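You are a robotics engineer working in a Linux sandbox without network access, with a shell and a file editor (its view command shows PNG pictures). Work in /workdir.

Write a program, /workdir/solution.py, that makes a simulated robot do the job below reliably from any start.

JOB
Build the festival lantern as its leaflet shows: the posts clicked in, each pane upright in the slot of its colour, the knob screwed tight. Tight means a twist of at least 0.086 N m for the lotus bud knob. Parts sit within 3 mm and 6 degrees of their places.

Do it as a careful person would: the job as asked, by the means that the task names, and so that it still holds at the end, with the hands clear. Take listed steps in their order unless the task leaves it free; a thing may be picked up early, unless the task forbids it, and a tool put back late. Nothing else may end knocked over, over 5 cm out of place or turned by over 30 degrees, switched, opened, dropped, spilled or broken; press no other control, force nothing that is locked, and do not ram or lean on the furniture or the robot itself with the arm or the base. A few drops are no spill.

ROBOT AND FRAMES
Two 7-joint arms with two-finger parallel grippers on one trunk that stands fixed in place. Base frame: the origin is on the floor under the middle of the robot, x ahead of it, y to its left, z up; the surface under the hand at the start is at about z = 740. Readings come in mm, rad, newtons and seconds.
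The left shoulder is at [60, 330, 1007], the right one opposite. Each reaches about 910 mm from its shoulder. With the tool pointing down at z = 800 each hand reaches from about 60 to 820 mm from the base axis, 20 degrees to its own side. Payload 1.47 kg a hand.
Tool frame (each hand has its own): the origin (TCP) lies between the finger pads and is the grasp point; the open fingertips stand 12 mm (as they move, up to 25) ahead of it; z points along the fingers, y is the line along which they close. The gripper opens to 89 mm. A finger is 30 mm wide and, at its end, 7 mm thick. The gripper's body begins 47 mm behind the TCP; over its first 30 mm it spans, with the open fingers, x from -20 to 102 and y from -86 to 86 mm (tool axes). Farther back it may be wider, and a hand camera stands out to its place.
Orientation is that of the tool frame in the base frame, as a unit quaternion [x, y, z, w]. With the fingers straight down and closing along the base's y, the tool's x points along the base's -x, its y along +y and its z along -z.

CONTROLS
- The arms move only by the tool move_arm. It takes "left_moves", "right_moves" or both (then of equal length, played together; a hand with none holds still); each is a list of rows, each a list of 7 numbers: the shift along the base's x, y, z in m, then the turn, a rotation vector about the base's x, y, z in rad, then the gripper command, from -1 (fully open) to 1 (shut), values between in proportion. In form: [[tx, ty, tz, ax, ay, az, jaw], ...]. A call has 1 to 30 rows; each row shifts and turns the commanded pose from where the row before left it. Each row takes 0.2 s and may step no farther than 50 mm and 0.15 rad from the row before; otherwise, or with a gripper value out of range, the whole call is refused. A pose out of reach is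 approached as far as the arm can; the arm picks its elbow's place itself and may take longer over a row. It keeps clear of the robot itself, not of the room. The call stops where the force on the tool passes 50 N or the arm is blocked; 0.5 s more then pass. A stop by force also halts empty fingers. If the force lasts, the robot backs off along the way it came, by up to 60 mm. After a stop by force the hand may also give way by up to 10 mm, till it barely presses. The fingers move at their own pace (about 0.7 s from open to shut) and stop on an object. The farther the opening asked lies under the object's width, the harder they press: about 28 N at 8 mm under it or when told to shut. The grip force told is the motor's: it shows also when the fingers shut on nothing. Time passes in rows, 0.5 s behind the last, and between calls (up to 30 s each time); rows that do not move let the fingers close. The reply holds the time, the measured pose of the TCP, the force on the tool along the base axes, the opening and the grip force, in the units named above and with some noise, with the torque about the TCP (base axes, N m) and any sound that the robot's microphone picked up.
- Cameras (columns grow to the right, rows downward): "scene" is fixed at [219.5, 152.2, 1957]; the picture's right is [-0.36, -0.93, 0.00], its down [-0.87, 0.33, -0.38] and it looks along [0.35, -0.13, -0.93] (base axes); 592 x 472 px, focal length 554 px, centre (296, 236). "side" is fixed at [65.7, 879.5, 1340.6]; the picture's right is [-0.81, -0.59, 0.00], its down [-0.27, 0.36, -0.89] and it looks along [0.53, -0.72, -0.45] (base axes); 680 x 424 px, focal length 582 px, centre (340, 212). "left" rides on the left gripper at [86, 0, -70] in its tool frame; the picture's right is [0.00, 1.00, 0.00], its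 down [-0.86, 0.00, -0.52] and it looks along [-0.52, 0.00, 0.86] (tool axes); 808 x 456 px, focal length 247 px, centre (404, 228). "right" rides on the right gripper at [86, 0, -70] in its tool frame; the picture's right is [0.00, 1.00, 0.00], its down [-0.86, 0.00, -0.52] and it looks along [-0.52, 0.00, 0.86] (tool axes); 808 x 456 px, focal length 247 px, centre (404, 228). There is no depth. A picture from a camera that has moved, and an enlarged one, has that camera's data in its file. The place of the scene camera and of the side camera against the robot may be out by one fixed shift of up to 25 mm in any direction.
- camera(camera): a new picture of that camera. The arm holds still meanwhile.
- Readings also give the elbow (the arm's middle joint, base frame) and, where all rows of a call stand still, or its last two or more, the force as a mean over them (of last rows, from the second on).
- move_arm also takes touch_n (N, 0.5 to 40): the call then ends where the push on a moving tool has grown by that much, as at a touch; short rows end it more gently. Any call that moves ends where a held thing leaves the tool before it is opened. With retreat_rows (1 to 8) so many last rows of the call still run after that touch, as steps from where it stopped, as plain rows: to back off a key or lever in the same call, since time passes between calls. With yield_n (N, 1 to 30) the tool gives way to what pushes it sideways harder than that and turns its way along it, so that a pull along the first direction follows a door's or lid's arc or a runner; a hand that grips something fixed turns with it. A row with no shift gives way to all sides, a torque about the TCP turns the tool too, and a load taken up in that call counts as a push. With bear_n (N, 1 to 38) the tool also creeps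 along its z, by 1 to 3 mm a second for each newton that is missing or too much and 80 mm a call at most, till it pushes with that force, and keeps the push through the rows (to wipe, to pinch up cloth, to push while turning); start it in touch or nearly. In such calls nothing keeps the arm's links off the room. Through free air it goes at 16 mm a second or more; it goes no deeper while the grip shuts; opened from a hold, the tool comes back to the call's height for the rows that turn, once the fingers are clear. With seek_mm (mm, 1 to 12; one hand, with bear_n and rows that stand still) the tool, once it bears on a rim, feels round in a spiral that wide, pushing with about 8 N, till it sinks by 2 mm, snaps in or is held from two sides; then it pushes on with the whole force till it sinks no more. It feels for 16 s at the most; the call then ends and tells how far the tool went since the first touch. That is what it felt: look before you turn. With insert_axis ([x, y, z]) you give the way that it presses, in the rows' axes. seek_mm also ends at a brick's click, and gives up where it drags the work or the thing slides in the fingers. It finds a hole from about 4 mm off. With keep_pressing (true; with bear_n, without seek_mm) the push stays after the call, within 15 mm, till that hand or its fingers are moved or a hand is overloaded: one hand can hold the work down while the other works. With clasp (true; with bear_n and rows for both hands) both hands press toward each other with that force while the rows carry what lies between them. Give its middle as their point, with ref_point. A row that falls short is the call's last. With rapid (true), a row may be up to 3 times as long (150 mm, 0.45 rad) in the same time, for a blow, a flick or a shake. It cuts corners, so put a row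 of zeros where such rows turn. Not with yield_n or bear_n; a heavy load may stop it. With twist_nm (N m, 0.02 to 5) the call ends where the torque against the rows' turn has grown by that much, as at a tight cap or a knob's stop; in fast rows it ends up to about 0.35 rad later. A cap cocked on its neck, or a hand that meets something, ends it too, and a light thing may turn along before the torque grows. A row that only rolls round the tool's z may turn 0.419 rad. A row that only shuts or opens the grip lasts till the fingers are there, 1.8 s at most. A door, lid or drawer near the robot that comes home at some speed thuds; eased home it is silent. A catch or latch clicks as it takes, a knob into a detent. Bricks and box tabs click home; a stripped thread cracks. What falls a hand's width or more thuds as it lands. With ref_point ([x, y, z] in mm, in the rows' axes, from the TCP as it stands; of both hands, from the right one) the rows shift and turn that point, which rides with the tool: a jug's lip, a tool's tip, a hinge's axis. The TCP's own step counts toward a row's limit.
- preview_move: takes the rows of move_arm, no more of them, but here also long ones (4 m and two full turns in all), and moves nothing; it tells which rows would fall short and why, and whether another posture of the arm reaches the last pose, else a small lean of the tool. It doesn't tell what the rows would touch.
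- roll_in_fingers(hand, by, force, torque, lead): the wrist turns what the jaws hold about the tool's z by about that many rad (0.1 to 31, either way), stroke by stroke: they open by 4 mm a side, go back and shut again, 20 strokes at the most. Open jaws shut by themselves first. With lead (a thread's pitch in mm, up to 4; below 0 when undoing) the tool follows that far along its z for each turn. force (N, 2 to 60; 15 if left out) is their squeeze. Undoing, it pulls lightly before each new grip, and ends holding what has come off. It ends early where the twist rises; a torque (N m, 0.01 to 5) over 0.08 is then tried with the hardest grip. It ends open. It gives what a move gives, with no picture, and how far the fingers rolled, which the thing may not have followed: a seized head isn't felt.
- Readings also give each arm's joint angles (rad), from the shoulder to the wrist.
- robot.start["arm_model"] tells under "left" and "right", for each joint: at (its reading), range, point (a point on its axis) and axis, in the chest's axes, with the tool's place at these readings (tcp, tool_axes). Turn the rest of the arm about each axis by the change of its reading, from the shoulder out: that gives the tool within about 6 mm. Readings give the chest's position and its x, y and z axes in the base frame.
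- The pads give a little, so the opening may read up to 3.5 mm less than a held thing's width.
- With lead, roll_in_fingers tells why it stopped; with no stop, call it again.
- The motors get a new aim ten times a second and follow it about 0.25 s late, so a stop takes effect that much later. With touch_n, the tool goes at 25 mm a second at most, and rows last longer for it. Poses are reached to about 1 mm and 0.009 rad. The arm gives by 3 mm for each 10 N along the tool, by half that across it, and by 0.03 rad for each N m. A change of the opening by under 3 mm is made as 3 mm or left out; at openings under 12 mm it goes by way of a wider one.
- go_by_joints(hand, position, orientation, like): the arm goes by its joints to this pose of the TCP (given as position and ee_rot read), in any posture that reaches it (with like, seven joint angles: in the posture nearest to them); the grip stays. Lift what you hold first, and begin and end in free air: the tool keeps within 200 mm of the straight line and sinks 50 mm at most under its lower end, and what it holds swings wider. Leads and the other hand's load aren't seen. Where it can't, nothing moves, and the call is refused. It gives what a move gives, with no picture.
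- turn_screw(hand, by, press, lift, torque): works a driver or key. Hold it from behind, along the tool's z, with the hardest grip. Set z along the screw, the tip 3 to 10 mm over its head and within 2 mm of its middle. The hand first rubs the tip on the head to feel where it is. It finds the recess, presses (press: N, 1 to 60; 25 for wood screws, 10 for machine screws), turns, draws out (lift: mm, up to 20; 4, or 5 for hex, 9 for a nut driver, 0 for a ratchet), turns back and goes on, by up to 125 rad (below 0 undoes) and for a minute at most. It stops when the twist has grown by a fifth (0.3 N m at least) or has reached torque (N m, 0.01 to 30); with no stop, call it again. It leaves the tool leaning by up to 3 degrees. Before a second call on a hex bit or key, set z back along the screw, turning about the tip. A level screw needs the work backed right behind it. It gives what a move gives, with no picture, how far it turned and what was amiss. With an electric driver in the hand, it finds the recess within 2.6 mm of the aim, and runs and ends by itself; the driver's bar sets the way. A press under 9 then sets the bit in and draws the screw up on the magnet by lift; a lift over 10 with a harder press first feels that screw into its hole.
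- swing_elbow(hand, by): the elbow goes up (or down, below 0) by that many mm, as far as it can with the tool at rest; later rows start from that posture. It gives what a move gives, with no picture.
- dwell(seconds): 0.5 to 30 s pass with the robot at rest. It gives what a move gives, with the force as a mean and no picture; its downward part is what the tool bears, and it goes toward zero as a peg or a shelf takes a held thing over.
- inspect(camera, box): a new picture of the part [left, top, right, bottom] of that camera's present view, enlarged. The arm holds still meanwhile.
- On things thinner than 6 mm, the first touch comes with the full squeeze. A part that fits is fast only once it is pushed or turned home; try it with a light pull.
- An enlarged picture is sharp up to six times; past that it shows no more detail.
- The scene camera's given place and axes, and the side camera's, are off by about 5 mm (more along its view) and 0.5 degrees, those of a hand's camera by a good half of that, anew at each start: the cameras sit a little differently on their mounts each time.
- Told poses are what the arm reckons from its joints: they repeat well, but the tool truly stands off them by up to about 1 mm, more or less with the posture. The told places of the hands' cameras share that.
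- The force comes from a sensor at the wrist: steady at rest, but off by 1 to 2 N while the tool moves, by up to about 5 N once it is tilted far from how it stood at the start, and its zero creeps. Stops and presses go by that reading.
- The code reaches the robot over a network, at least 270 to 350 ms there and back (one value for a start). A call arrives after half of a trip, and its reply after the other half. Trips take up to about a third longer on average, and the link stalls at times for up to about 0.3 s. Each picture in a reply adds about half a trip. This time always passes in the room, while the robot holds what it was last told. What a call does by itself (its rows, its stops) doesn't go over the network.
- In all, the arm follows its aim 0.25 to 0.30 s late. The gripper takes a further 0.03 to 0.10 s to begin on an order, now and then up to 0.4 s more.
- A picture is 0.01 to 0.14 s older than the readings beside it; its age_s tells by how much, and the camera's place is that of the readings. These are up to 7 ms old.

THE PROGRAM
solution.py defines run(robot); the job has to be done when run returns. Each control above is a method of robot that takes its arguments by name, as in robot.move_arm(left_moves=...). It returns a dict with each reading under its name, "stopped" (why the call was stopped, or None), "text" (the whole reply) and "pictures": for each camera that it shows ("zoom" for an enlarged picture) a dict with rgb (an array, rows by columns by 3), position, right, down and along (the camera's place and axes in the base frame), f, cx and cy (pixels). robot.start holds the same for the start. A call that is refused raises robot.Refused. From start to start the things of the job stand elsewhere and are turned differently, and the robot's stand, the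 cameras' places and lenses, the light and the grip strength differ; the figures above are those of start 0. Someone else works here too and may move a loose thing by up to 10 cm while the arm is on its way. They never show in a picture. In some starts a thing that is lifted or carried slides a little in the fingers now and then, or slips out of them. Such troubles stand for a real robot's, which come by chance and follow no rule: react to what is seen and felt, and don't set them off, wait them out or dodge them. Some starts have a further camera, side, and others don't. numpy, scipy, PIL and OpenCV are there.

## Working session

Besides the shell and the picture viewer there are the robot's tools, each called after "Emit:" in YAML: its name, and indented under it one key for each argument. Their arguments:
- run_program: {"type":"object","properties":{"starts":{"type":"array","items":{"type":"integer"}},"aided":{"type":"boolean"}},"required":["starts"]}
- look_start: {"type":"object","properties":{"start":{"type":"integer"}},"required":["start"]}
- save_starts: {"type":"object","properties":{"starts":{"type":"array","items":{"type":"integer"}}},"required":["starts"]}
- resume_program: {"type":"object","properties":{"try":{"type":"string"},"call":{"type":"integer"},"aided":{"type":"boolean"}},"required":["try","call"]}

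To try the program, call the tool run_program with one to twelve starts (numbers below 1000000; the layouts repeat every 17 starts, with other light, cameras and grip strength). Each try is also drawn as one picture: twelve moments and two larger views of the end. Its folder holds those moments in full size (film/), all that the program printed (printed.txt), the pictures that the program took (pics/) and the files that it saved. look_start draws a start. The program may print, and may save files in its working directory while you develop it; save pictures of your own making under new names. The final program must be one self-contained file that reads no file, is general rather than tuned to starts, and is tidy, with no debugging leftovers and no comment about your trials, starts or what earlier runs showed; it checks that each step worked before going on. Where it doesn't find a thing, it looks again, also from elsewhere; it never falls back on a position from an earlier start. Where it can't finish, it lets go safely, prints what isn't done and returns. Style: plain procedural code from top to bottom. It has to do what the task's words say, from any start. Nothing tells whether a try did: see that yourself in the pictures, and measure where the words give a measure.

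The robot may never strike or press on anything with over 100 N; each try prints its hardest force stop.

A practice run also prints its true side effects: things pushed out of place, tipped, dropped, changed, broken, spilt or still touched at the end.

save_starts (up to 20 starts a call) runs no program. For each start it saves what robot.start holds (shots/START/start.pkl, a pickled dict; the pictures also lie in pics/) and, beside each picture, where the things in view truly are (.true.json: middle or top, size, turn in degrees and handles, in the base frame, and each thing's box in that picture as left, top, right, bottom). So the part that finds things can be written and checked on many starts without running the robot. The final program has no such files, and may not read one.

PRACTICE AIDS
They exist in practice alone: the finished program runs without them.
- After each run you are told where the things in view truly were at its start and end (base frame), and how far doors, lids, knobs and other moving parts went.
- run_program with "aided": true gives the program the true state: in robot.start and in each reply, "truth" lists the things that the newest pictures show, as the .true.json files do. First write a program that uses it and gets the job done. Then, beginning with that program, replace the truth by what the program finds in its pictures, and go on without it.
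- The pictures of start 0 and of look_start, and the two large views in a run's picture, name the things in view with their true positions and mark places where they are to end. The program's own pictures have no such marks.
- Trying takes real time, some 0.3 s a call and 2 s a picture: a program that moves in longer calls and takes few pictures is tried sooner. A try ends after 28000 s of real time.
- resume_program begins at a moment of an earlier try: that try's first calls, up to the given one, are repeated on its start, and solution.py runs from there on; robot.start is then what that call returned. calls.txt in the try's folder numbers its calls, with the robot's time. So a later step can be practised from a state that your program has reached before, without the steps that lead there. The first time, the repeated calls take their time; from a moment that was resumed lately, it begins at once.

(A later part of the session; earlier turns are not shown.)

```bash
cd /workdir; cat src/30_arm.py src/40_vision.py
```

```text
# ---------------------------------------------------------------- the arms' reach and bulk

def tool_pose(hand):
    return vec(*STATE[hand + "_position"]), Rotation.from_quat(STATE[hand + "_ee_rot"]).as_matrix()


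def other_hand(hand):
    return HANDS[1 - HANDS.index(hand)]


def shoulder(hand):
    return STATE["model"][hand]["point"][0]


def read_arm_model(start):
    """Brings the arms' joints from the chest's axes into the base frame."""
    chest = vec(*start["chest position"]), np.array(start["chest axes"], float).T
    STATE["model"] = {}
    for hand in HANDS:
        told = {key: np.array(value, float) for key, value in start["arm_model"][hand].items()}
        STATE["model"][hand] = {
            "at": told["at"], "range": told["range"], "point": carry(chest, told["point"]),
            "axis": unit(told["axis"] @ chest[1].T),
            "tool": compose(chest, (told["tcp"], told["tool_axes"].T))}


def arm_links(hand, joints):
    """For rows of joint angles: the joints' points and axes, the tool's position and axes."""
    model = STATE["model"][hand]
    shift, axes = np.zeros((len(joints), 3)), np.tile(LEVEL, (len(joints), 1, 1))
    points, directions = [], []
    for point, axis, angle in zip(model["point"], model["axis"], (joints - model["at"]).T):
        points.append(shift + axes @ point)
        directions.append(axes @ axis)
        axes = axes @ turn(np.outer(angle, axis))
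        shift = points[-1] - axes @ point
    return (np.stack(points, 1), np.stack(directions, 1),
            shift + axes @ model["tool"][0], axes @ model["tool"][1])


def split_axes(hand, pose):
    """The arm's bearing, the tool's lean as seen along that bearing, and its roll."""
    bearing = heading(pose[0] - 247 * pose[1][:, 2] - shoulder(hand))
    axes = spin(-bearing) @ pose[1]
    lean = align(-UP, axes[:, 2])
    return bearing, turn_of(lean), heading(lean.T @ axes[:, 0])


def postures(hand, poses):
    """Joint angles with the elbow up for each pose, and the strain: over 1 it is out of reach."""
    model, side = STATE["model"][hand], SIDE[hand]
    positions, axes = np.array([p[0] for p in poses]), np.array([p[1] for p in poses])
    rest = []
    for pose in poses:
        bearing, lean, roll = split_axes(hand, pose)
        rest.append([-side * bearing, 0.5, 0, 1.6, 0, max(1.1 + lean[1], 0.3), side * roll])
    joints = np.array(rest)
    for _ in range(16):
        points, directions, position, now = arm_links(hand, joints)
        error = np.c_[(positions - position) / 300, turn_of(axes @ now.transpose(0, 2, 1))]
        jacobian = np.concatenate([np.cross(directions, position[:, None] - points) / 300,
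                                   directions], 2) * vec(1, 1, 0.4, 1, 1, 1, 1)[:, None]
        step = jacobian @ np.linalg.solve(jacobian.transpose(0, 2, 1) @ jacobian
                                          + 0.001 * np.eye(6), error[..., None])
        step = step[..., 0] * vec(1, 1, 0.4, 1, 1, 1, 1)
        joints += step / np.maximum(np.abs(step).max(1, keepdims=True) / 0.4, 1)
        joints[:, 3] = np.maximum(joints[:, 3], 0.45)
    room = np.minimum(joints - model["range"][:, 0], model["range"][:, 1] - joints).min(1)
    stretch = norm(points[:, 4] - points[:, 0])
    strain = np.max([(stretch - 546) / 100, (330 - stretch) / 100, (0.75 - room) / 0.55], 0)
    return joints, np.maximum(strain, 0) + 2 * (norm(error) > 0.006)


def arm_balls(hand, joints):
    """For rows of joint angles: the middles and radii of balls that cover forearm and wrist."""
    points, directions, position, axes = arm_links(hand, joints)
    elbow, wrist, outward = points[:, 3], points[:, 4], SIDE[hand] * directions[:, 5]
    middles = [elbow + t * (wrist - elbow) for t in np.linspace(0, 1, 7)]
    middles += [wrist + 62 * outward, wrist + 50 * outward + 0.2 * (elbow - wrist)]
    middles += [position - back * axes[:, :, 2] for back in (160, 200, 240, 275)]
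    return np.stack(middles, 1), vec(62, 56, 52, 50, 48, 48, 48, 42, 42, 44, 45, 46, 46)


def fingertip(width):
    """How far the fingers' ends stand ahead of the TCP at this opening."""
    return math.sqrt(55 ** 2 - (width / 2 - 9) ** 2) - 30


def hand_boxes(width):
    """The lowest and highest corners of boxes in the tool frame that cover the gripper: four for
    the fingers' ends, four for their links, then the palm, the body and the camera."""
    half, tip, boxes = width / 2, fingertip(width), []
    for thick, low, high in ((8, tip - 18, tip), (14, tip - 38, tip - 18),
                             (27, tip - 55, tip - 38), (53 - 0.12 * width, -80, tip - 55)):
        boxes.append([-15, half, low, 15, half + thick, high])
        boxes.append([-15, -half - thick, low, 15, -half, high])
    boxes += [[-22, -38, -80, 22, 38, -47], [-33, -42, -150, 33, 42, -77],
              [-58, -22, -122, -30, 22, -79], [20, -9, -135, 85, 9, -88],
              [76, -17, -102, 112, 17, -61]]
    return np.array(boxes, float).reshape(-1, 2, 3)


def obstacles(hand, without=(), parked=False):
    """What a hand must keep off: the things' skins and, unless it will be parked, the other arm."""
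    clouds, other = [skin_of(known_things(without))], other_hand(hand)
    if not parked:
        middles, radii = arm_balls(other, np.array([STATE[other + "_joint angles"]]))
        around = unit(grid(*[(-1, -0.3, 0.3, 1)] * 3))
        clouds += [middle + (radius + 15) * around for middle, radius in zip(middles[0], radii)]
        clouds += [carry(tool_pose(other), grid(*np.linspace(*box, 3).T))
                   for box in hand_boxes(OPEN)]
    return cKDTree(np.vstack(clouds))


def hand_gap(tree, pose, width):
    """The gripper's least distance from the obstacles, up to 40 mm."""
    near = tree.query_ball_point(carry(pose, vec(25, 0, -55)), 150)
    if not near:
        return 40.0
    points = carry(invert(pose), tree.data[near]).astype(np.float32)
    gap = 40.0
    for low, high in hand_boxes(width).astype(np.float32):
        outside = np.maximum(np.maximum(low - points, points - high), 0)
        gap = min(gap, math.sqrt(np.einsum("ij,ij->i", outside, outside).min()))
    return gap


def table_gaps(pose, width):
    """The heights over the table of the fingers' ends and of the rest of the gripper."""
    up = pose[1][2]
    lowest = pose[0][2] - TABLE + (hand_boxes(width) * up).min(1).sum(1)
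    return lowest[:4].min(), lowest[4:].min()


def arm_gaps(tree, hand, joints):
    """For rows of joint angles: the arm's least distance from the obstacles and the table."""
    middles, radii = arm_balls(hand, joints)
    distance = np.minimum(tree.query(middles, distance_upper_bound=150)[0], middles[..., 2] - TABLE)
    return (distance - radii).min(1)


def load_gap(tree, points):
    return min(tree.query(points, distance_upper_bound=40)[0].min(), 40.0)


# ---------------------------------------------------------------- pictures

def camera_pose(picture):
    axes = np.array([picture["right"], picture["down"], picture["along"]], float).T
    return vec(*picture["position"]), Rotation.from_matrix(axes).as_matrix()


def make_view(camera, picture):
    """A picture with its camera's data, colour-balanced on the table's wood."""
    view = {"camera": camera, "told": camera_pose(picture), "error": ORIGIN, "f": picture["f"],
            "centre": vec(picture["cx"], picture["cy"]) - 0.5, "maps": {},
            "rgb": np.asarray(picture["rgb"], np.float32), **robot_in_view(camera)}
    if camera not in STATE["gains"]:
        table = grid(range(260, 1000, 12), range(-620, 620, 12), [TABLE])
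        table = table[in_sight(view, table, [])]
        if len(table) > 50:
            wood = np.median(sample(view["rgb"], project(view, table)), axis=0)
            STATE["gains"][camera] = (vec(130, 98, 66) / wood).astype(np.float32)
    view["rgb"] = view["rgb"] * STATE["gains"].get(camera, 1)
    return view


def robot_in_view(camera):
    """The grippers as boxes and the arms as balls, for telling what they hide from a camera."""
    grippers, balls = {}, np.zeros((0, 4))
    for hand in HANDS:
        boxes = hand_boxes(STATE[hand + "_width"])
        if hand == camera:
            boxes = boxes[:9]
        else:
            middles, radii = arm_balls(hand, np.array([STATE[hand + "_joint angles"]]))
            balls = np.r_[balls, np.c_[middles[0], radii + 10]]
        planes = [np.r_[np.c_[-LEVEL, low], np.c_[LEVEL, -high]] for low, high in boxes]
        grippers[hand] = np.array(planes), tool_pose(hand)
    return {"grippers": grippers, "balls": balls}


def eye_of(view):
    return compose(compose(view["told"], STATE["mounts"][view["camera"]]), view["error"])


def project(view, points):
    seen = carry(invert(eye_of(view)), points)
    return view["centre"] + view["f"] * seen[..., :2] / np.maximum(seen[..., 2:], 1)


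def pixel_size(view, points):
    return np.maximum(carry(invert(eye_of(view)), points)[..., 2], 1) / view["f"]


def sample(image, pixels):
    """The image's values at any array of pixels; zero outside it."""
    flat = pixels.reshape(-1, 2).astype(np.float32)
    rows = np.resize(flat, (len(flat) // 1000 + 1, 1000, 2))
    values = cv2.remap(image, rows, None, cv2.INTER_LINEAR).reshape(-1, *image.shape[2:])
    return values[:len(flat)].reshape(pixels.shape[:-1] + image.shape[2:])


def photo(camera, points=None):
    """A new view; with points, enlarged to the part that holds them. None if they are not in it."""
    if points is None:
        return make_view(camera, STATE["robot"].camera(camera=camera)["pictures"][camera])
    lens = lens_of(camera)
    size = vec(*lens["rgb"].shape[1::-1])
    pixels = project(lens, points)
    low, high = np.clip(pixels.min(0), 0, size), np.clip(pixels.max(0), 0, size)
    if (high - low).min() < 4:
        return None
    half = np.maximum((high - low) / 2 + 3, size / 12)
    box = np.r_[np.maximum((low + high) / 2 - half, 0), np.minimum((low + high) / 2 + half, size)]
    reply = STATE["robot"].inspect(camera=camera, box=[int(edge) for edge in box])
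    return make_view(camera, reply["pictures"]["zoom"])


def lens_of(camera):
    """A camera's first view, moved to where the camera and the arms are now."""
    first = STATE["first views"][camera]
    if camera in HANDS:
        first = lens_at(first, tool_pose(camera))
    return dict(first, **robot_in_view(camera))


def lens_at(view, tool):
    """A hand's view as it would be with the tool at another pose."""
    planes, pose = view["grippers"][view["camera"]]
    return dict(view, told=compose(tool, compose(invert(pose), view["told"])),
                grippers={**view["grippers"], view["camera"]: (planes, tool)})


def room_round(things, margin):
    """Points that enclose the things with a margin."""
    skin = skin_of(things)
    return (skin[thinned(len(skin), 300), None] + margin * np.r_[LEVEL, -LEVEL]).reshape(-1, 3)


# ---------------------------------------------------------------- what a camera can see

def behind(solids, pose, points, eye):
    """Which points are hidden from the eye by convex solids that stand at the pose."""
    points, eye = carry(invert(pose), points), carry(invert(pose), eye)
    at_point = (solids[..., :3] @ points.T + solids[..., 3:] + 0.3).astype(np.float32)
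    at_eye = (solids[..., :3] @ eye + solids[..., 3] + 0.3).astype(np.float32)[..., None]
    crossing = at_point / (at_point - at_eye + 1e-6)
    enters = np.where(at_point > 0, np.where(at_eye > 0, 2, crossing), 0).max(1)
    leaves = np.where(at_eye > 0, crossing, 1).min(1)
    return (enters < leaves).any(0)


def passes_balls(balls, points, eye):
    """For each ball (middle, radius) and each point: whether the line of sight meets the ball."""
    rays, middles = points - eye, balls[:, :3] - eye
    lengths, along = (rays * rays).sum(1), middles @ rays.T
    share = np.clip(along / lengths, 0, 1)
    gaps = (middles * middles).sum(1)[:, None] - 2 * share * along + share ** 2 * lengths
    return gaps < balls[:, 3:] ** 2


def in_picture(view, points):
    pixels = project(view, points)
    inside = ((pixels > 4) & (pixels < vec(*view["rgb"].shape[1::-1]) - 5)).all(1)
    return inside & (pixel_size(view, points) * view["f"] > 25)


def in_sight(view, points, things):
    """Which points lie in the picture and are hidden neither by the things nor by the robot."""
    eye = eye_of(view)[0]
    seen = in_picture(view, points) & ~passes_balls(view["balls"], points, eye).any(0)
    blocks = [(planes, tool, tool[0], 190) for planes, tool in view["grippers"].values()]
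    blocks += [(thing["shape"]["solids"], thing["pose"], middle_of(thing), thing["shape"]["radius"])
               for thing in things]
    balls = np.reshape([[*middle, radius] for _, _, middle, radius in blocks], (-1, 4))
    for (solids, pose, _, _), near in zip(blocks, passes_balls(balls, points, eye)):
        near &= seen
        if near.any():
            seen[near] = ~behind(solids, pose, points[near], eye)
    return seen


def with_others(view, things):
    """The things and all else that may hide them."""
    return things if view.get("alone") else things + known_things(things)


def outline(thing, eye):
    """Points with directions on the thing's edges and, as the eye sees them, its round sides."""
    shape, eye = thing["shape"], carry(invert(thing["pose"]), eye)
    middles, radius, slope = shape["rods"][:, :3], shape["rods"][:, 3], shape["rods"][:, 4]
    to_eye = eye - middles
    cosine = (radius + slope * to_eye[:, 2]) / np.maximum(norm(to_eye[:, :2]), 1e-6)
    edges = [shape["edges"]]
    for side in (-1, 1):
        angle = np.arctan2(to_eye[:, 1], to_eye[:, 0]) + side * np.arccos(np.clip(cosine, -1, 1))
        outward = np.c_[np.cos(angle), np.sin(angle), 0 * angle]
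        edges.append(np.c_[middles + radius[:, None] * outward,
                           unit(slope[:, None] * outward + UP)][np.abs(cosine) < 0.9])
    edges = np.vstack(edges)
    return carry(thing["pose"], edges[:, :3]), edges[:, 3:] @ thing["pose"][1].T


def edges_in_sight(view, things, most):
    """Edge points that the view shows, with the normals of the planes through them and the eye."""
    eye = eye_of(view)[0]
    points, directions = map(np.vstack, zip(*[outline(thing, eye) for thing in things]))
    normals = np.cross(directions, unit(points - eye))
    keep = np.flatnonzero((norm(normals) > 0.25) & in_picture(view, points))
    keep = keep[thinned(len(keep), 2 * most)]
    keep = keep[in_sight(view, points[keep], with_others(view, things))]
    keep = keep[thinned(len(keep), most)]
    return points[keep], unit(normals[keep])


def dots_in_sight(view, things, most):
    """Points of the things' skins that the view shows, with their colours' numbers."""
    rows, total = [], sum(len(thing["shape"]["dots"]) for thing in things)
    for thing in things:
        dots = thing["shape"]["dots"]
        dots = dots[:4 * most * len(dots) // total + 1]
        points, normals = carry(thing["pose"], dots[:, :3]), dots[:, 3:6] @ thing["pose"][1].T
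        colours = dots[:, 6].copy()
        if thing["colour"]:
            colours[:] = COLOUR_NAMES.index(thing["colour"])
        facing = (normals * unit(eye_of(view)[0] - points)).sum(1) > 0.15
        rows.append(np.c_[points, colours][facing])
    rows = np.vstack(rows)
    rows = rows[in_sight(view, rows[:, :3], with_others(view, things))]
    rows = rows[thinned(len(rows), most)]
    return rows[:, :3], rows[:, 3].astype(int)


def across_edges(view, normals):
    """The direction in the picture across each edge."""
    return unit((normals @ eye_of(view)[1])[:, :2])


# ---------------------------------------------------------------- colours and edges

def chroma(rgb):
    logs = np.log(rgb + 12)
    return logs[..., :2] - logs[..., 1:]


def colour_distance(tints, name):
    if name == "dyed":
        return np.min([colour_distance(tints, colour) for colour in PANE_ORDER], axis=0)
    dull, strong = np.reshape(COLOURS[name], (2, 2)).astype(np.float32)
    share = np.clip((tints - dull) @ (strong - dull) / norm(strong - dull) ** 2, 0, 1)
    return norm(tints - dull - share[..., None] * (strong - dull))


def likeness(tints, name):
    """From 0 to 1, how much these tints are of this colour rather than of the table's."""
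    own, wood = (1 / (1 + (colour_distance(tints, n) / 0.12) ** 2) for n in (name, "wood"))
    if name == "wood":
        return own
    foreign = np.clip(1 - 2.5 * wood, 0, 1)
    return 0.8 * own ** 2 / (own ** 2 + wood ** 2 + 0.05) + 0.2 * foreign


def shrunk(image, factor):
    small = cv2.resize(image, None, fx=1 / factor, fy=1 / factor, interpolation=cv2.INTER_AREA)
    return cv2.GaussianBlur(small, (0, 0), 0.6)


def scaled_map(view, name, shrink):
    """A colour's likeness, or the edges' doubled directions, in the view shrunk by a factor."""
    maps = view["maps"]
    if (name, shrink) not in maps and name == "edges":
        logs = np.log(shrunk(view["rgb"], shrink) + 25)
        across, down = cv2.Sobel(logs, -1, 1, 0) / 8, cv2.Sobel(logs, -1, 0, 1) / 8
        field = np.dstack([(across ** 2 - down ** 2).sum(2), (2 * across * down).sum(2)])
        maps[name, shrink] = cv2.GaussianBlur(field / (norm(field)[..., None] + 0.004), (0, 0), 0.5)
    elif (name, shrink) not in maps:
        first = 2 if shrink > 3 else 1
        if (name, -first) not in maps:
            maps[name, -first] = likeness(chroma(shrunk(view["rgb"], first)), name)
        maps[name, shrink] = shrunk(maps[name, -first].astype(np.float32), shrink / first)
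    return maps[name, shrink]


def sample_map(view, name, shrink, pixels):
    return sample(scaled_map(view, name, shrink), (pixels + 0.5) / shrink - 0.5)


def edge_offsets(view, points, normals, reach):
    """How far, in mm across each edge, the picture shows it from its place; and if it does."""
    if "smooth" not in view["maps"]:
        view["maps"]["smooth"] = np.log(cv2.GaussianBlur(view["rgb"], (0, 0), 0.8) + 25)
    pixels, across = project(view, points), across_edges(view, normals)
    size = pixel_size(view, points) * norm((normals @ eye_of(view)[1])[:, :2])
    width = np.maximum(reach / size, 1.2)
    steps = np.linspace(-2, 2, 33)
    line = pixels[:, None] + (width[:, None] * steps)[..., None] * across[:, None]
    slope = 0
    for aside in (-1.5, 0, 1.5):
        here = line + aside * (across[:, ::-1] * (1, -1))[:, None]
        half = (np.maximum(width / 8, 0.8)[:, None] * across)[:, None]
        slope = slope + (sample(view["maps"]["smooth"], here + half)
                         - sample(view["maps"]["smooth"], here - half)) / 3
    slope = norm(slope)
    before, middle, after = slope[:, :-2], slope[:, 1:-1], slope[:, 2:]
    peaks = (middle > before) & (middle >= after) & (middle > 0.03)
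    merit = peaks * np.minimum(middle, 0.3) * np.exp(-steps[1:-1] ** 2)
    best = np.arange(len(points)), merit.argmax(1)
    fine = 0.5 * (before - after)[best] / np.minimum((before - 2 * middle + after)[best], -1e-6)
    return (steps[1:-1][best[1]] + np.clip(fine, -1, 1) / 8) * width * size, peaks[best]


def evidence(things, views):
    """The shares of the things' edges and colours that the views bear out; the edges' count."""
    found, alike = [np.zeros(0)], [np.zeros(0)]
    for view in views:
        points, normals = edges_in_sight(view, things, 400)
        dots, colours = dots_in_sight(view, things, 200)
        if len(points) < 8 or not len(dots):
            continue
        offsets, seen = edge_offsets(view, points, normals, 1.0)
        found.append(seen & (np.abs(offsets) < 0.45 + 0.5 * pixel_size(view, points)))
        tints = chroma(sample(view["rgb"], project(view, dots)))
        alike += [likeness(tints[colours == c], COLOUR_NAMES[c]) for c in set(colours)]
    found, alike = np.concatenate(found), np.concatenate(alike)
    return (found.mean(), alike.mean(), len(found)) if len(found) else (0.0, 0.0, 0)


# ---------------------------------------------------------------- fitting shapes to pictures

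def pivot_of(thing):
    """What a thing turns about: the finger pads, its foot in a holder, or else its middle."""
    if thing["host"] in HANDS:
        return carry(tool_pose(thing["host"]), vec(0, 0, 12))
    return thing["pose"][0] if thing["host"] else middle_of(thing)


def surround(view, things, margin):
    """Points that the view shows just outside the things' outline."""
    skin, eye = skin_of(things), eye_of(view)
    seen = carry(invert(eye), skin[thinned(len(skin), 400)])
    depth = max(seen[:, 2].mean(), 1)
    flat = seen[:, :2] / np.maximum(seen[:, 2:], 1) * depth
    around = ring_of(1, 0, 24)[:, :2]
    farthest = flat[(around @ flat.T).argmax(1)] + margin * around
    farthest = np.r_[farthest, (farthest + np.roll(farthest, 1, 0)) / 2]
    return carry(eye, np.c_[farthest, np.full(48, depth)])


def sweep(thing, view, shifts, turns, step, most_dots, most_edges=0):
    """Scores the thing at each shift and each turn about its pivot."""
    start, pivot = thing["pose"], pivot_of(thing)
    members = family(thing) if step > 1.2 else firm_family(thing)
    shrink = max(1, int(step / pixel_size(view, middle_of(thing))))
    scores = np.zeros((len(turns), len(shifts)))
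    for row, rotation in zip(scores, turns):
        set_pose(thing, pivoted(start, turn(rotation), pivot))
        dots, colours = dots_in_sight(view, members, most_dots)
        for colour in set(colours):
            pixels = project(view, dots[colours == colour] + shifts[:, None])
            row += sample_map(view, COLOUR_NAMES[colour], shrink, pixels).sum(1) / (len(dots) + 5)
        if thing["host"] is None:
            pixels = project(view, surround(view, members, 3 + step) + shifts[:, None])
            row += 0.4 * (sample_map(view, "wood", shrink, pixels).mean(1) - 1)
        if most_edges:
            points, normals = edges_in_sight(view, members, most_edges)
            x, y = across_edges(view, normals).T
            field = sample_map(view, "edges", shrink, project(view, points + shifts[:, None]))
            row += (field * np.c_[x * x - y * y, 2 * x * y]).sum((1, 2)) / (len(points) + 10)
    set_pose(thing, start)
    return scores


def search(thing, views, reach, swing):
    """Moves a thing to its best place within the reach and swing, and gives the score.

    A resting thing moves in the table's plane, a held one in that of the finger pads."""
    radius, fold, axes = thing["shape"]["radius"], thing["shape"]["fold"], LEVEL
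    if thing["host"] in HANDS:
        axes = tool_pose(thing["host"])[1][:, [2, 0, 1]]
    elif is_upright(thing["pose"]):
        swing = min(swing, math.pi / fold) if fold else 0.0
    finest = max(1.0, 0.7 * pixel_size(views[0], middle_of(thing)))
    while True:
        step = max(reach / 11, swing * radius / 28, finest)
        shifts = grid(span(reach, step), span(reach, step), [0]) @ axes.T
        turns = np.outer(span(swing, 2 * step / radius), axes[:, 2])
        scores = np.mean([sweep(thing, view, shifts, turns, step, 150, 250) for view in views], 0)
        row, column = np.unravel_index(scores.argmax(), scores.shape)
        set_pose(thing, shifted(pivoted(thing["pose"], turn(turns[row]), pivot_of(thing)),
                                shifts[column]))
        if step <= finest:
            return scores.max()
        reach, swing = min(reach, 2 * step), min(swing, 4 * step / radius)


def freedom(shifts, turns, axes=LEVEL):
    """How far something may be off: mm along and degrees about these axes, as a weight matrix."""
    weights = np.zeros((6, 6))
    weights[:3, :3] = axes / np.square(shifts) @ axes.T
    weights[3:, 3:] = axes / np.square(np.multiply(turns, DEG)) @ axes.T
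    return weights


def fit(views, free, reaches=(2.5, 1.5, 1.0, 0.7, 0.7)):
    """Fits things to the edges in the views by robust least squares.

    free lists (thing, pivot, freedom); each thing's riders go with it. Each view may be a little
    off as well, the first hand's least. Gives the covariance of the things' poses."""
    weights = [weight for _, _, weight in free]
    for view in views:
        shift, angle = (0.8, 0.15) if view["camera"] in HANDS else (2.0, 0.1)
        if view["camera"] == views[0]["camera"] in HANDS:
            shift, angle = 0.1, 0.03
        weights.append(freedom([shift] * 3, [angle] * 3))
        view["error"] = ORIGIN
    prior = np.zeros((6 * len(weights), 6 * len(weights)))
    for k, weight in enumerate(weights):
        prior[6 * k:6 * k + 6, 6 * k:6 * k + 6] = weight
    pivots = [carry(invert(thing["pose"]), pivot) for thing, pivot, _ in free]
    moved = np.zeros(len(prior))
    for reach in reaches:
        matrix, pull = prior.copy(), -prior @ moved
        for (v, view), (k, (thing, _, _)) in itertools.product(enumerate(views), enumerate(free)):
            points, normals = edges_in_sight(view, firm_family(thing), 500)
            if len(points) < 8:
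                continue
            offsets, seen = edge_offsets(view, points, normals, reach)
            eye, size = eye_of(view), pixel_size(view, points)
            rows = np.zeros((len(points), len(weights), 6))
            rows[:, k] = np.c_[normals, np.cross(points - carry(thing["pose"], pivots[k]), normals)]
            rows[:, len(free) + v] = -np.c_[normals @ eye[1],
                                            np.cross(points - eye[0], normals) @ eye[1]]
            rows = rows.reshape(len(points), -1)
            trust = seen / (1 + (offsets / np.maximum(0.5 * reach, 0.5 * size)) ** 2)
            trust *= min(0.5, 60 / len(points)) / (0.2 ** 2 + (0.4 * size) ** 2)
            matrix += rows.T * trust @ rows
            pull += rows.T @ (trust * offsets)
        step = np.linalg.solve(matrix, pull)
        moved += step
        changes = [(change[:3], turn(change[3:])) for change in step.reshape(-1, 6)]
        for (thing, _, _), pivot, (shift, rotation) in zip(free, pivots, changes):
            pose = pivoted(thing["pose"], rotation, carry(thing["pose"], pivot))
            set_pose(thing, shifted(pose, shift))
        for view, change in zip(views, changes[len(free):]):
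            view["error"] = compose(view["error"], change)
    return np.linalg.inv(matrix)[:6 * len(free), :6 * len(free)]


def resting(thing, reach=6.0):
    """A thing that is free only to shift and turn on what it stands on, as fit takes it."""
    yaw = 0.01 if is_upright(thing["pose"]) and not thing["shape"]["fold"] else 8
    return thing, middle_of(thing), freedom([reach, reach, 0.3], [0.08, 0.08, yaw])
```

```bash
cd /workdir; cat src/50_find.py src/55_survey.py
```

```text
# ---------------------------------------------------------------- finding things

def lying(height, tilt):
    """A pose on the table with z nearly along x."""
    return vec(0, 0, TABLE + height), turn(vec(0, math.pi / 2 + tilt * DEG, 0))


def resting_poses(kind):
    """The ways in which a thing may rest on the table."""
    standing = vec(0, 0, TABLE), LEVEL
    return {"knob": [lying(12, -3.8), standing], "post": [lying(6, 0)],
            "lamp": [standing, lying(15, 0)], "drum": [standing, lying(27, 0)],
            "pane": [(vec(0, 0, TABLE + 2.5), lying(0, 0)[1] @ spin(math.pi / 2))],
            }.get(kind, [standing])


def place_middle(thing, pose, spot):
    """Puts the thing at the pose, shifted till its middle is over the spot."""
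    middle = carry(pose, thing["shape"]["middle"])
    set_pose(thing, shifted(pose, vec(spot[0] - middle[0], spot[1] - middle[1], 0)))


def at_rest(thing, pose):
    """The nearest pose to this one in which the thing rests on the table."""
    rest = max(resting_poses(thing["kind"]), key=lambda rest: -abs(rest[1][2, 2] - pose[1][2, 2]))
    up = pose[1][2]
    if is_upright(rest):
        level = UP
    elif thing["shape"]["fold"]:
        level = np.sign(up[1]) * vec(0, 1, 0)
    else:
        level = unit(up * (1, 1, 0)) * math.sqrt(1 - rest[1][2, 2] ** 2) + rest[1][2, 2] * UP
    return vec(*pose[0][:2], rest[0][2]), pose[1] @ align(level, up)


def unexplained(view, things):
    """The view with the arms, the known things and all beyond the table painted over as wood."""
    table = project(view, grid(range(210, 1091, 20), range(-670, 671, 20), [TABLE]))
    bare = np.zeros(view["rgb"].shape[:2], np.uint8)
    cv2.fillConvexPoly(bare, cv2.convexHull(table.clip(-9999, 9999).astype(np.int32)), 1)
    around = unit(grid(*[(-1, -0.4, 0.4, 1)] * 3))
    for cloud in ([skin_of([thing]) for thing in known_things(things)]
                  + [ball[:3] + ball[3] * around for ball in view["balls"]]):
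        cloud = cloud[pixel_size(view, cloud) * view["f"] > 25]
        if len(cloud):
            hull = cv2.convexHull(project(view, cloud).round().astype(np.int32))
            cv2.fillConvexPoly(bare, hull, 0)
            cv2.polylines(bare, [hull], True, 0, 3)
    rgb = np.where(bare[..., None], view["rgb"], np.float32([130, 98, 66]))
    return dict(view, rgb=rgb, maps={}, grippers={}, balls=np.zeros((0, 4)), alone=True)


def candidates(thing, view, pose, near, reach):
    """Poses like this one, within reach of a spot, at which the view has the thing's colours."""
    shape = thing["shape"]
    step = float(np.clip(shape["radius"] / 9, 5, 20))
    spots = grid(np.arange(220, 1080, step), np.arange(-670, 670, step), [TABLE])
    spots = spots[(norm(spots[:, :2] - near[:2]) < reach) & in_picture(view, spots)]
    if not len(spots):
        return []
    centre = spots[norm(spots - spots.mean(0)).argmin()]
    place_middle(thing, pose, centre)
    pose, middle = thing["pose"], middle_of(thing)
    rough = sweep(thing, view, spots - centre, [0 * UP], step, 30)[0]
    spots = spots[np.argsort(-rough)[:1500]]
    fold = shape["fold"] if is_upright(pose) else 1
    yaws = span(math.pi / fold, max(2 * step / shape["radius"], 0.2))[1:] if fold else [0.0]
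    if thing["kind"] == "leaflet":
        yaws = span(0.8, 0.1)
    scores = sweep(thing, view, spots - centre, np.outer(yaws, UP), step / 2, 100)
    best, poses = scores.max(0), []
    while len(poses) < 3 and best.max() > max(0.12, 0.6 * scores.max()):
        k = best.argmax()
        poses.append(shifted(pivoted(pose, spin(yaws[scores[:, k].argmax()]), middle),
                             spots[k] - centre))
        best[norm(spots - spots[k]) < 0.8 * shape["radius"]] = 0
    return poses


def borne_out(things, views):
    edges, colours, count = evidence(things, views)
    return count >= 20 and edges > 0.45 and colours > 0.25 and edges + colours > 0.9


def merit_of(thing, views):
    """How well the views agree with a thing as it is posed, for choosing between poses."""
    still = np.zeros((1, 3))
    return evidence(firm_family(thing), views)[0] + np.mean(
        [sweep(thing, view, still, still, 1.0, 150, 250) for view in views])


def settle_on(thing, view, poses, reach, swing):
    """Fits a resting thing from each of these poses, the likeliest first. Keeps the best fit if
    the view bears it out."""
    members, start, scored = family(thing), thing["pose"], []
    for pose in poses:
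        set_pose(thing, at_rest(thing, pose))
        search(thing, [view], reach, swing)
        fit([view], [resting(thing)])
        scored.append((merit_of(thing, [view]) - 0.03 * bool(scored), thing["pose"], view["error"]))
    _, pose, view["error"] = max(scored, key=lambda row: row[0])
    set_pose(thing, pose)
    if not borne_out(members, [view]):
        set_pose(thing, start)
        return False
    for member in members:
        member["lost"] = False
    return True


def settle_anyhow(thing, view):
    """Fits a thing that is about where it is posed, but may stand or lie in any way."""
    rests, start = resting_poses(thing["kind"]), thing["pose"]
    if len(rests) == 1 and is_upright(rests[0]):
        return settle_on(thing, view, [start], 10, 0.1)
    eye, poses = eye_of(view)[0], [start]
    ray = middle_of(thing) - eye
    for position, axes in rests:
        height = carry((position, axes), thing["shape"]["middle"])[2]
        for yaw in np.arange(1 if is_upright((position, axes)) else 4) * math.pi / 2:
            place_middle(thing, (position, spin(yaw) @ axes),
                         eye + ray * (height - eye[2]) / min(ray[2], -1))
            poses.append(thing["pose"])
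    set_pose(thing, start)
    return settle_on(thing, view, poses, 12, 0.85)


def find(thing, view, near=ORIGIN[0], reach=2000.0):
    """Looks for a thing on all the table that the view shows, then closely at likely spots."""
    start, scored = thing["pose"], []
    blank = unexplained(view, family(thing))
    for rest in resting_poses(thing["kind"]):
        for pose in candidates(thing, blank, rest, near, reach):
            set_pose(thing, pose)
            scored.append((search(thing, [view], thing["shape"]["radius"] / 3, 0.2),
                           thing["pose"]))
    for score, pose in sorted(scored, key=lambda pair: -pair[0])[:3]:
        set_pose(thing, pose)
        close = photo(view["camera"], room_round(family(thing), 20)) if score > 0.3 else None
        if close and settle_anyhow(thing, close):
            return True
    set_pose(thing, start)
    return False


def sort_colours(patches, views):
    """Gives each patch of points one of the panes' six colours."""
    costs = np.zeros((len(patches), 6))
    for row, points in zip(costs, patches):
        rgb = [sample(view["rgb"], project(view, points[in_sight(view, points, known_things())]))
               for view in views]
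        tints = chroma(np.vstack(rgb))
        if len(tints):
            row += [np.percentile(colour_distance(tints, colour), 35) for colour in PANE_ORDER]
    return [PANE_ORDER[k] for k in linear_sum_assignment(costs)[1]]


# ---------------------------------------------------------------- the survey

BLOCK_HOLES = [(hole, LEVEL) for hole in grid((-40, 0, 40), (-20, 20), [5])]
RACK_SLOTS = [(vec(0, 35 * k - 87.5, 6), LEVEL) for k in range(6)]
SOCKETS = [(corner, LEVEL) for corner in ring_of(POST_RING, PLATE)]
SLOTS = [(spin((60 * k + 30) * DEG) @ vec(SLOT_RING, 0, PLATE), spin((60 * k + 120) * DEG))
         for k in range(6)]


def fixed_cameras():
    return [camera for camera in ("scene", "side") if camera in STATE["mounts"]]


def loose_things():
    return [thing for thing in THINGS.values() if thing["host"] is None]


def list_things():
    for kind in ("leaflet", "base", "roof", "frame", "rack", "block", "drum", "lamp", "knob"):
        add_thing(kind, kind)
    for k, (hole, slot) in enumerate(zip(BLOCK_HOLES, RACK_SLOTS)):
        for kind, holder, seat in (("post", "block", hole), ("pane", "rack", slot)):
            thing = add_thing(f"{kind} {k + 1}", kind, seat, holder)
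            thing["station"] = holder_station(holder, seat)


def lookouts():
    """Views to search in, one after the other: the fixed cameras, then the hands from above."""
    for camera in fixed_cameras():
        yield photo(camera)
    for hand in HANDS:
        park(hand)
    for camera in fixed_cameras():
        yield photo(camera)
    for hand in HANDS:
        for x, y in ((480, 120), (640, 120), (640, 400), (400, 400)):
            if travel(hand, (vec(x, SIDE[hand] * y, 1090), tool_axes(0, 0.5))):
                yield photo(hand)
        park(hand)


def find_lost():
    """Searches for all that is lost, from one place after another."""
    views = lookouts()
    while any(thing["lost"] for thing in loose_things()):
        view = next(views, None)
        if view is None:
            return False
        for thing in loose_things():
            if thing["lost"] and not find_seated(thing, view["camera"]):
                find(thing, view)
    return True


def fit_seated(thing, station, views):
    """Fits a thing that should be at a station, and what carries it. False if it is not there."""
    seat, fold = seat_pose(station), thing["shape"]["fold"]
    turned = heading((seat[1].T @ thing["pose"][1])[:, 0])
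    turned -= wrap(turned, 2 * math.pi / fold) if fold else 0
    set_pose(thing, (seat[0], seat[1] @ spin(turned)))
    thing.update(host=station["host"], station=station, lost=False)
    if thing["kind"] == "pane":
        find_lean(thing, views)
    thing["host"] = None
    fit(views, [resting(root_of(THINGS[station["host"]]), 2.0), in_holder(thing)])
    there = borne_out([thing], views)
    thing.update(host=station["host"] if there else None, lost=not there)
    return there


def find_seated(thing, camera):
    """Looks for a lost thing at the stations that it was last carried from and to."""
    for station in thing["stations"]:
        if station["host"] and not THINGS[station["host"]]["lost"]:
            set_pose(thing, seat_pose(station))
            view = photo(camera, room_round([thing], 40))
            if view and fit_seated(thing, station, [view]):
                return True
    return False


def share_in_sight(view, things):
    """How much of what the view could show of the things is not hidden by anything else."""
    clear = dict(view, grippers={}, balls=np.zeros((0, 4)), alone=True)
    return len(edges_in_sight(view, things, 9999)[0]) / max(
        len(edges_in_sight(clear, things, 9999)[0]), 1) * in_picture(view, skin_of(things)).mean()


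def refresh(reach=5.0, least=5.0):
    """Checks in the scene camera that the loose things in sight still are where they were."""
    view = photo("scene")
    for thing in loose_things():
        if thing["lost"] or share_in_sight(view, family(thing)) < 0.7:
            continue
        before = thing["pose"]
        if not settle_on(thing, view, [before], reach, 0.03):
            find(thing, view, middle_of(thing), 140)
        if norm(thing["pose"][0] - before[0]) < least:
            set_pose(thing, before)


def sight_base(camera):
    """The base's pose as a camera shows it, free in every way, with the weights of that pose."""
    base = THINGS["base"]
    start, view = base["pose"], photo(camera, room_round([base], 30))
    if view is None or share_in_sight(view, [base]) < 0.4:
        return []
    search(base, [view], 35, 0.1)
    found, best, sighting = base["pose"], 0.0, []
    for depth in span(8 if camera in HANDS else 24, 4 if camera in HANDS else 12):
        set_pose(base, shifted(found, depth * unit(found[0] - view["told"][0])))
        spread = fit([view], [(base, base["pose"][0], freedom([15] * 3, [1.0] * 3))],
                     (3, 2.5, 1.5, 1.0, 0.7, 0.7, 0.7))
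        spread += np.linalg.inv(freedom([0.4] * 3, [0.1] * 3))
        share = evidence([base], [view])[0]
        if share > best and borne_out([base], [view]):
            best, sighting = share, [(view, compose(invert(eye_of(view)), base["pose"]),
                                      np.linalg.cholesky(np.linalg.inv(spread)).T)]
    set_pose(base, start)
    return sighting


def solve_mounts(sightings):
    """Sets how each camera really sits, so that all sightings agree on one base on the table."""
    cameras, base = list(STATE["mounts"]), THINGS["base"]
    slack = np.concatenate([[3 if camera in HANDS else 15] * 3 + [0.4 * DEG] * 3
                            for camera in cameras])

    def unpack(numbers):
        mounts = {camera: (six[:3], turn(six[3:]))
                  for camera, six in zip(cameras, (numbers[3:] * slack).reshape(-1, 6))}
        return (vec(*numbers[:2], TABLE), spin(numbers[2] * DEG)), mounts

    def misfits(numbers):
        (position, axes), mounts = unpack(numbers)
        rows = [numbers[3:]]
        for view, seen, weights in sightings:
            pose = compose(compose(view["told"], mounts[view["camera"]]), seen)
            rows.append(weights @ np.r_[pose[0] - position, turn_of(pose[1] @ axes.T)])
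        return np.concatenate(rows)

    first = np.r_[base["pose"][0][:2], heading(base["pose"][1][:, 0]) / DEG, 0 * slack]
    solution = least_squares(misfits, first, loss="soft_l1", f_scale=2)
    if (np.abs(solution.fun[len(slack):]).reshape(-1, 6).max(1) > 5).sum() > 2:
        return False
    pose, STATE["mounts"] = unpack(solution.x)
    shift = (pose[0] - base["pose"][0]) * (1, 1, 0)
    for thing in loose_things():
        set_pose(thing, shifted(thing["pose"], shift))
    set_pose(base, pose)
    return True


def calibrate():
    """Looks at the base with every camera, the hands' from several sides, to learn their mounts."""
    sightings = [sighting for camera in fixed_cameras() for sighting in sight_base(camera)]
    for hand in HANDS:
        toward = (THINGS["base"]["pose"][0] - shoulder(hand)) * (1, 1, 0)
        bearing, count = heading(toward), len(sightings)
        for lean, roll, height in ((0.1, 1.3, 205), (0.7, 0, 190), (0.1, -1.3, 205), (0, 0, 190)):
            spot = shoulder(hand) + unit(toward) * min(norm(toward) - 15, 640 + 120 * lean)
            axes = tool_axes(bearing, lean) @ spin(roll)
            if travel(hand, (vec(*spot[:2], TABLE + height), axes)):
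                sightings += sight_base(hand)
        park(hand)
        if len(sightings) < count + 3:
            return False
    return solve_mounts(sightings)


def read_colours():
    """Tells the panes' colours, and the colours of the base's slots."""
    panes, rack, base = of_kind("pane"), THINGS["rack"], THINGS["base"]
    views = [photo(camera, room_round(panes, 10)) for camera in fixed_cameras()]
    views = [view for view in views if view]
    settle_on(rack, views[0], [rack["pose"]], 8, 0.03)
    for pane in panes:
        find_lean(pane, views[:1])
    fit(views, [in_holder(pane) for pane in panes], (4, 2.5, 1.5, 1.0))
    bar = grid(range(-26, 27, 2), (-1, 0, 1), [118])
    for pane, colour in zip(panes, sort_colours([carry(p["pose"], bar) for p in panes], views)):
        pane["colour"] = colour
    view = photo("scene", room_round([base], 10))
    fit([view], [resting(base)])
    rails = grid(range(-24, 25, 2), (-5.2, 5.2), [11.8])
    patches = [carry(compose(base["pose"], slot), rails) for slot in SLOTS]
    STATE["slots"] = dict(zip(sort_colours(patches, [view]), SLOTS))


def in_holder(thing):
    """A part that stands in a hole or slot with some play, as fit takes it."""
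    along = 2.5 if thing["kind"] == "pane" else 0.7
    lean = (1.5, 0.3, 1.2) if thing["kind"] == "pane" else (2, 2, 0.01)
    return thing, thing["pose"][0], freedom([along, 0.7, 0.3], lean, thing["pose"][1])


def find_lean(pane, views):
    """Sets a pane's foot on the middle line of its slot and leans it as the views show it best."""
    foot, axes = seat_pose(pane["station"])
    along = np.clip((pane["pose"][0] - foot) @ axes[:, 0], -9, 9)
    foot, axes = foot + along * axes[:, 0], axes @ spin(0 if axes[:, 0] @ pane["pose"][1][:, 0] > 0
                                                        else math.pi)
    set_pose(pane, (foot, axes))
    turns = np.outer(span(8 * DEG, 0.5 * DEG), axes[:, 0])
    scores = sum(sweep(pane, view, np.zeros((1, 3)), turns, 1.0, 200, 250) for view in views)
    set_pose(pane, (foot, turn(turns[scores.argmax()]) @ axes))


def look_over_panes():
    """Measures how the panes in the lantern lean."""
    base = THINGS["base"]
    for hand in HANDS:
        park(hand)
    view = photo("scene", room_round(family(base), 15))
    start = base["pose"]
    fit([view], [resting(base, 0.5)])
    for pane in of_kind("pane"):
        find_lean(pane, [view])
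    set_pose(base, start)


def lean_of(thing):
    return math.acos(min(thing["pose"][1][2, 2], 1))


def survey():
    """Finds everything and learns how the cameras sit."""
    list_things()
    for _ in range(3):
        if not find_lost():
            return False
        if calibrate():
            refresh(12, 0)
            read_colours()
            return True
        for thing in THINGS.values():
            thing["lost"] = True
    return False
```

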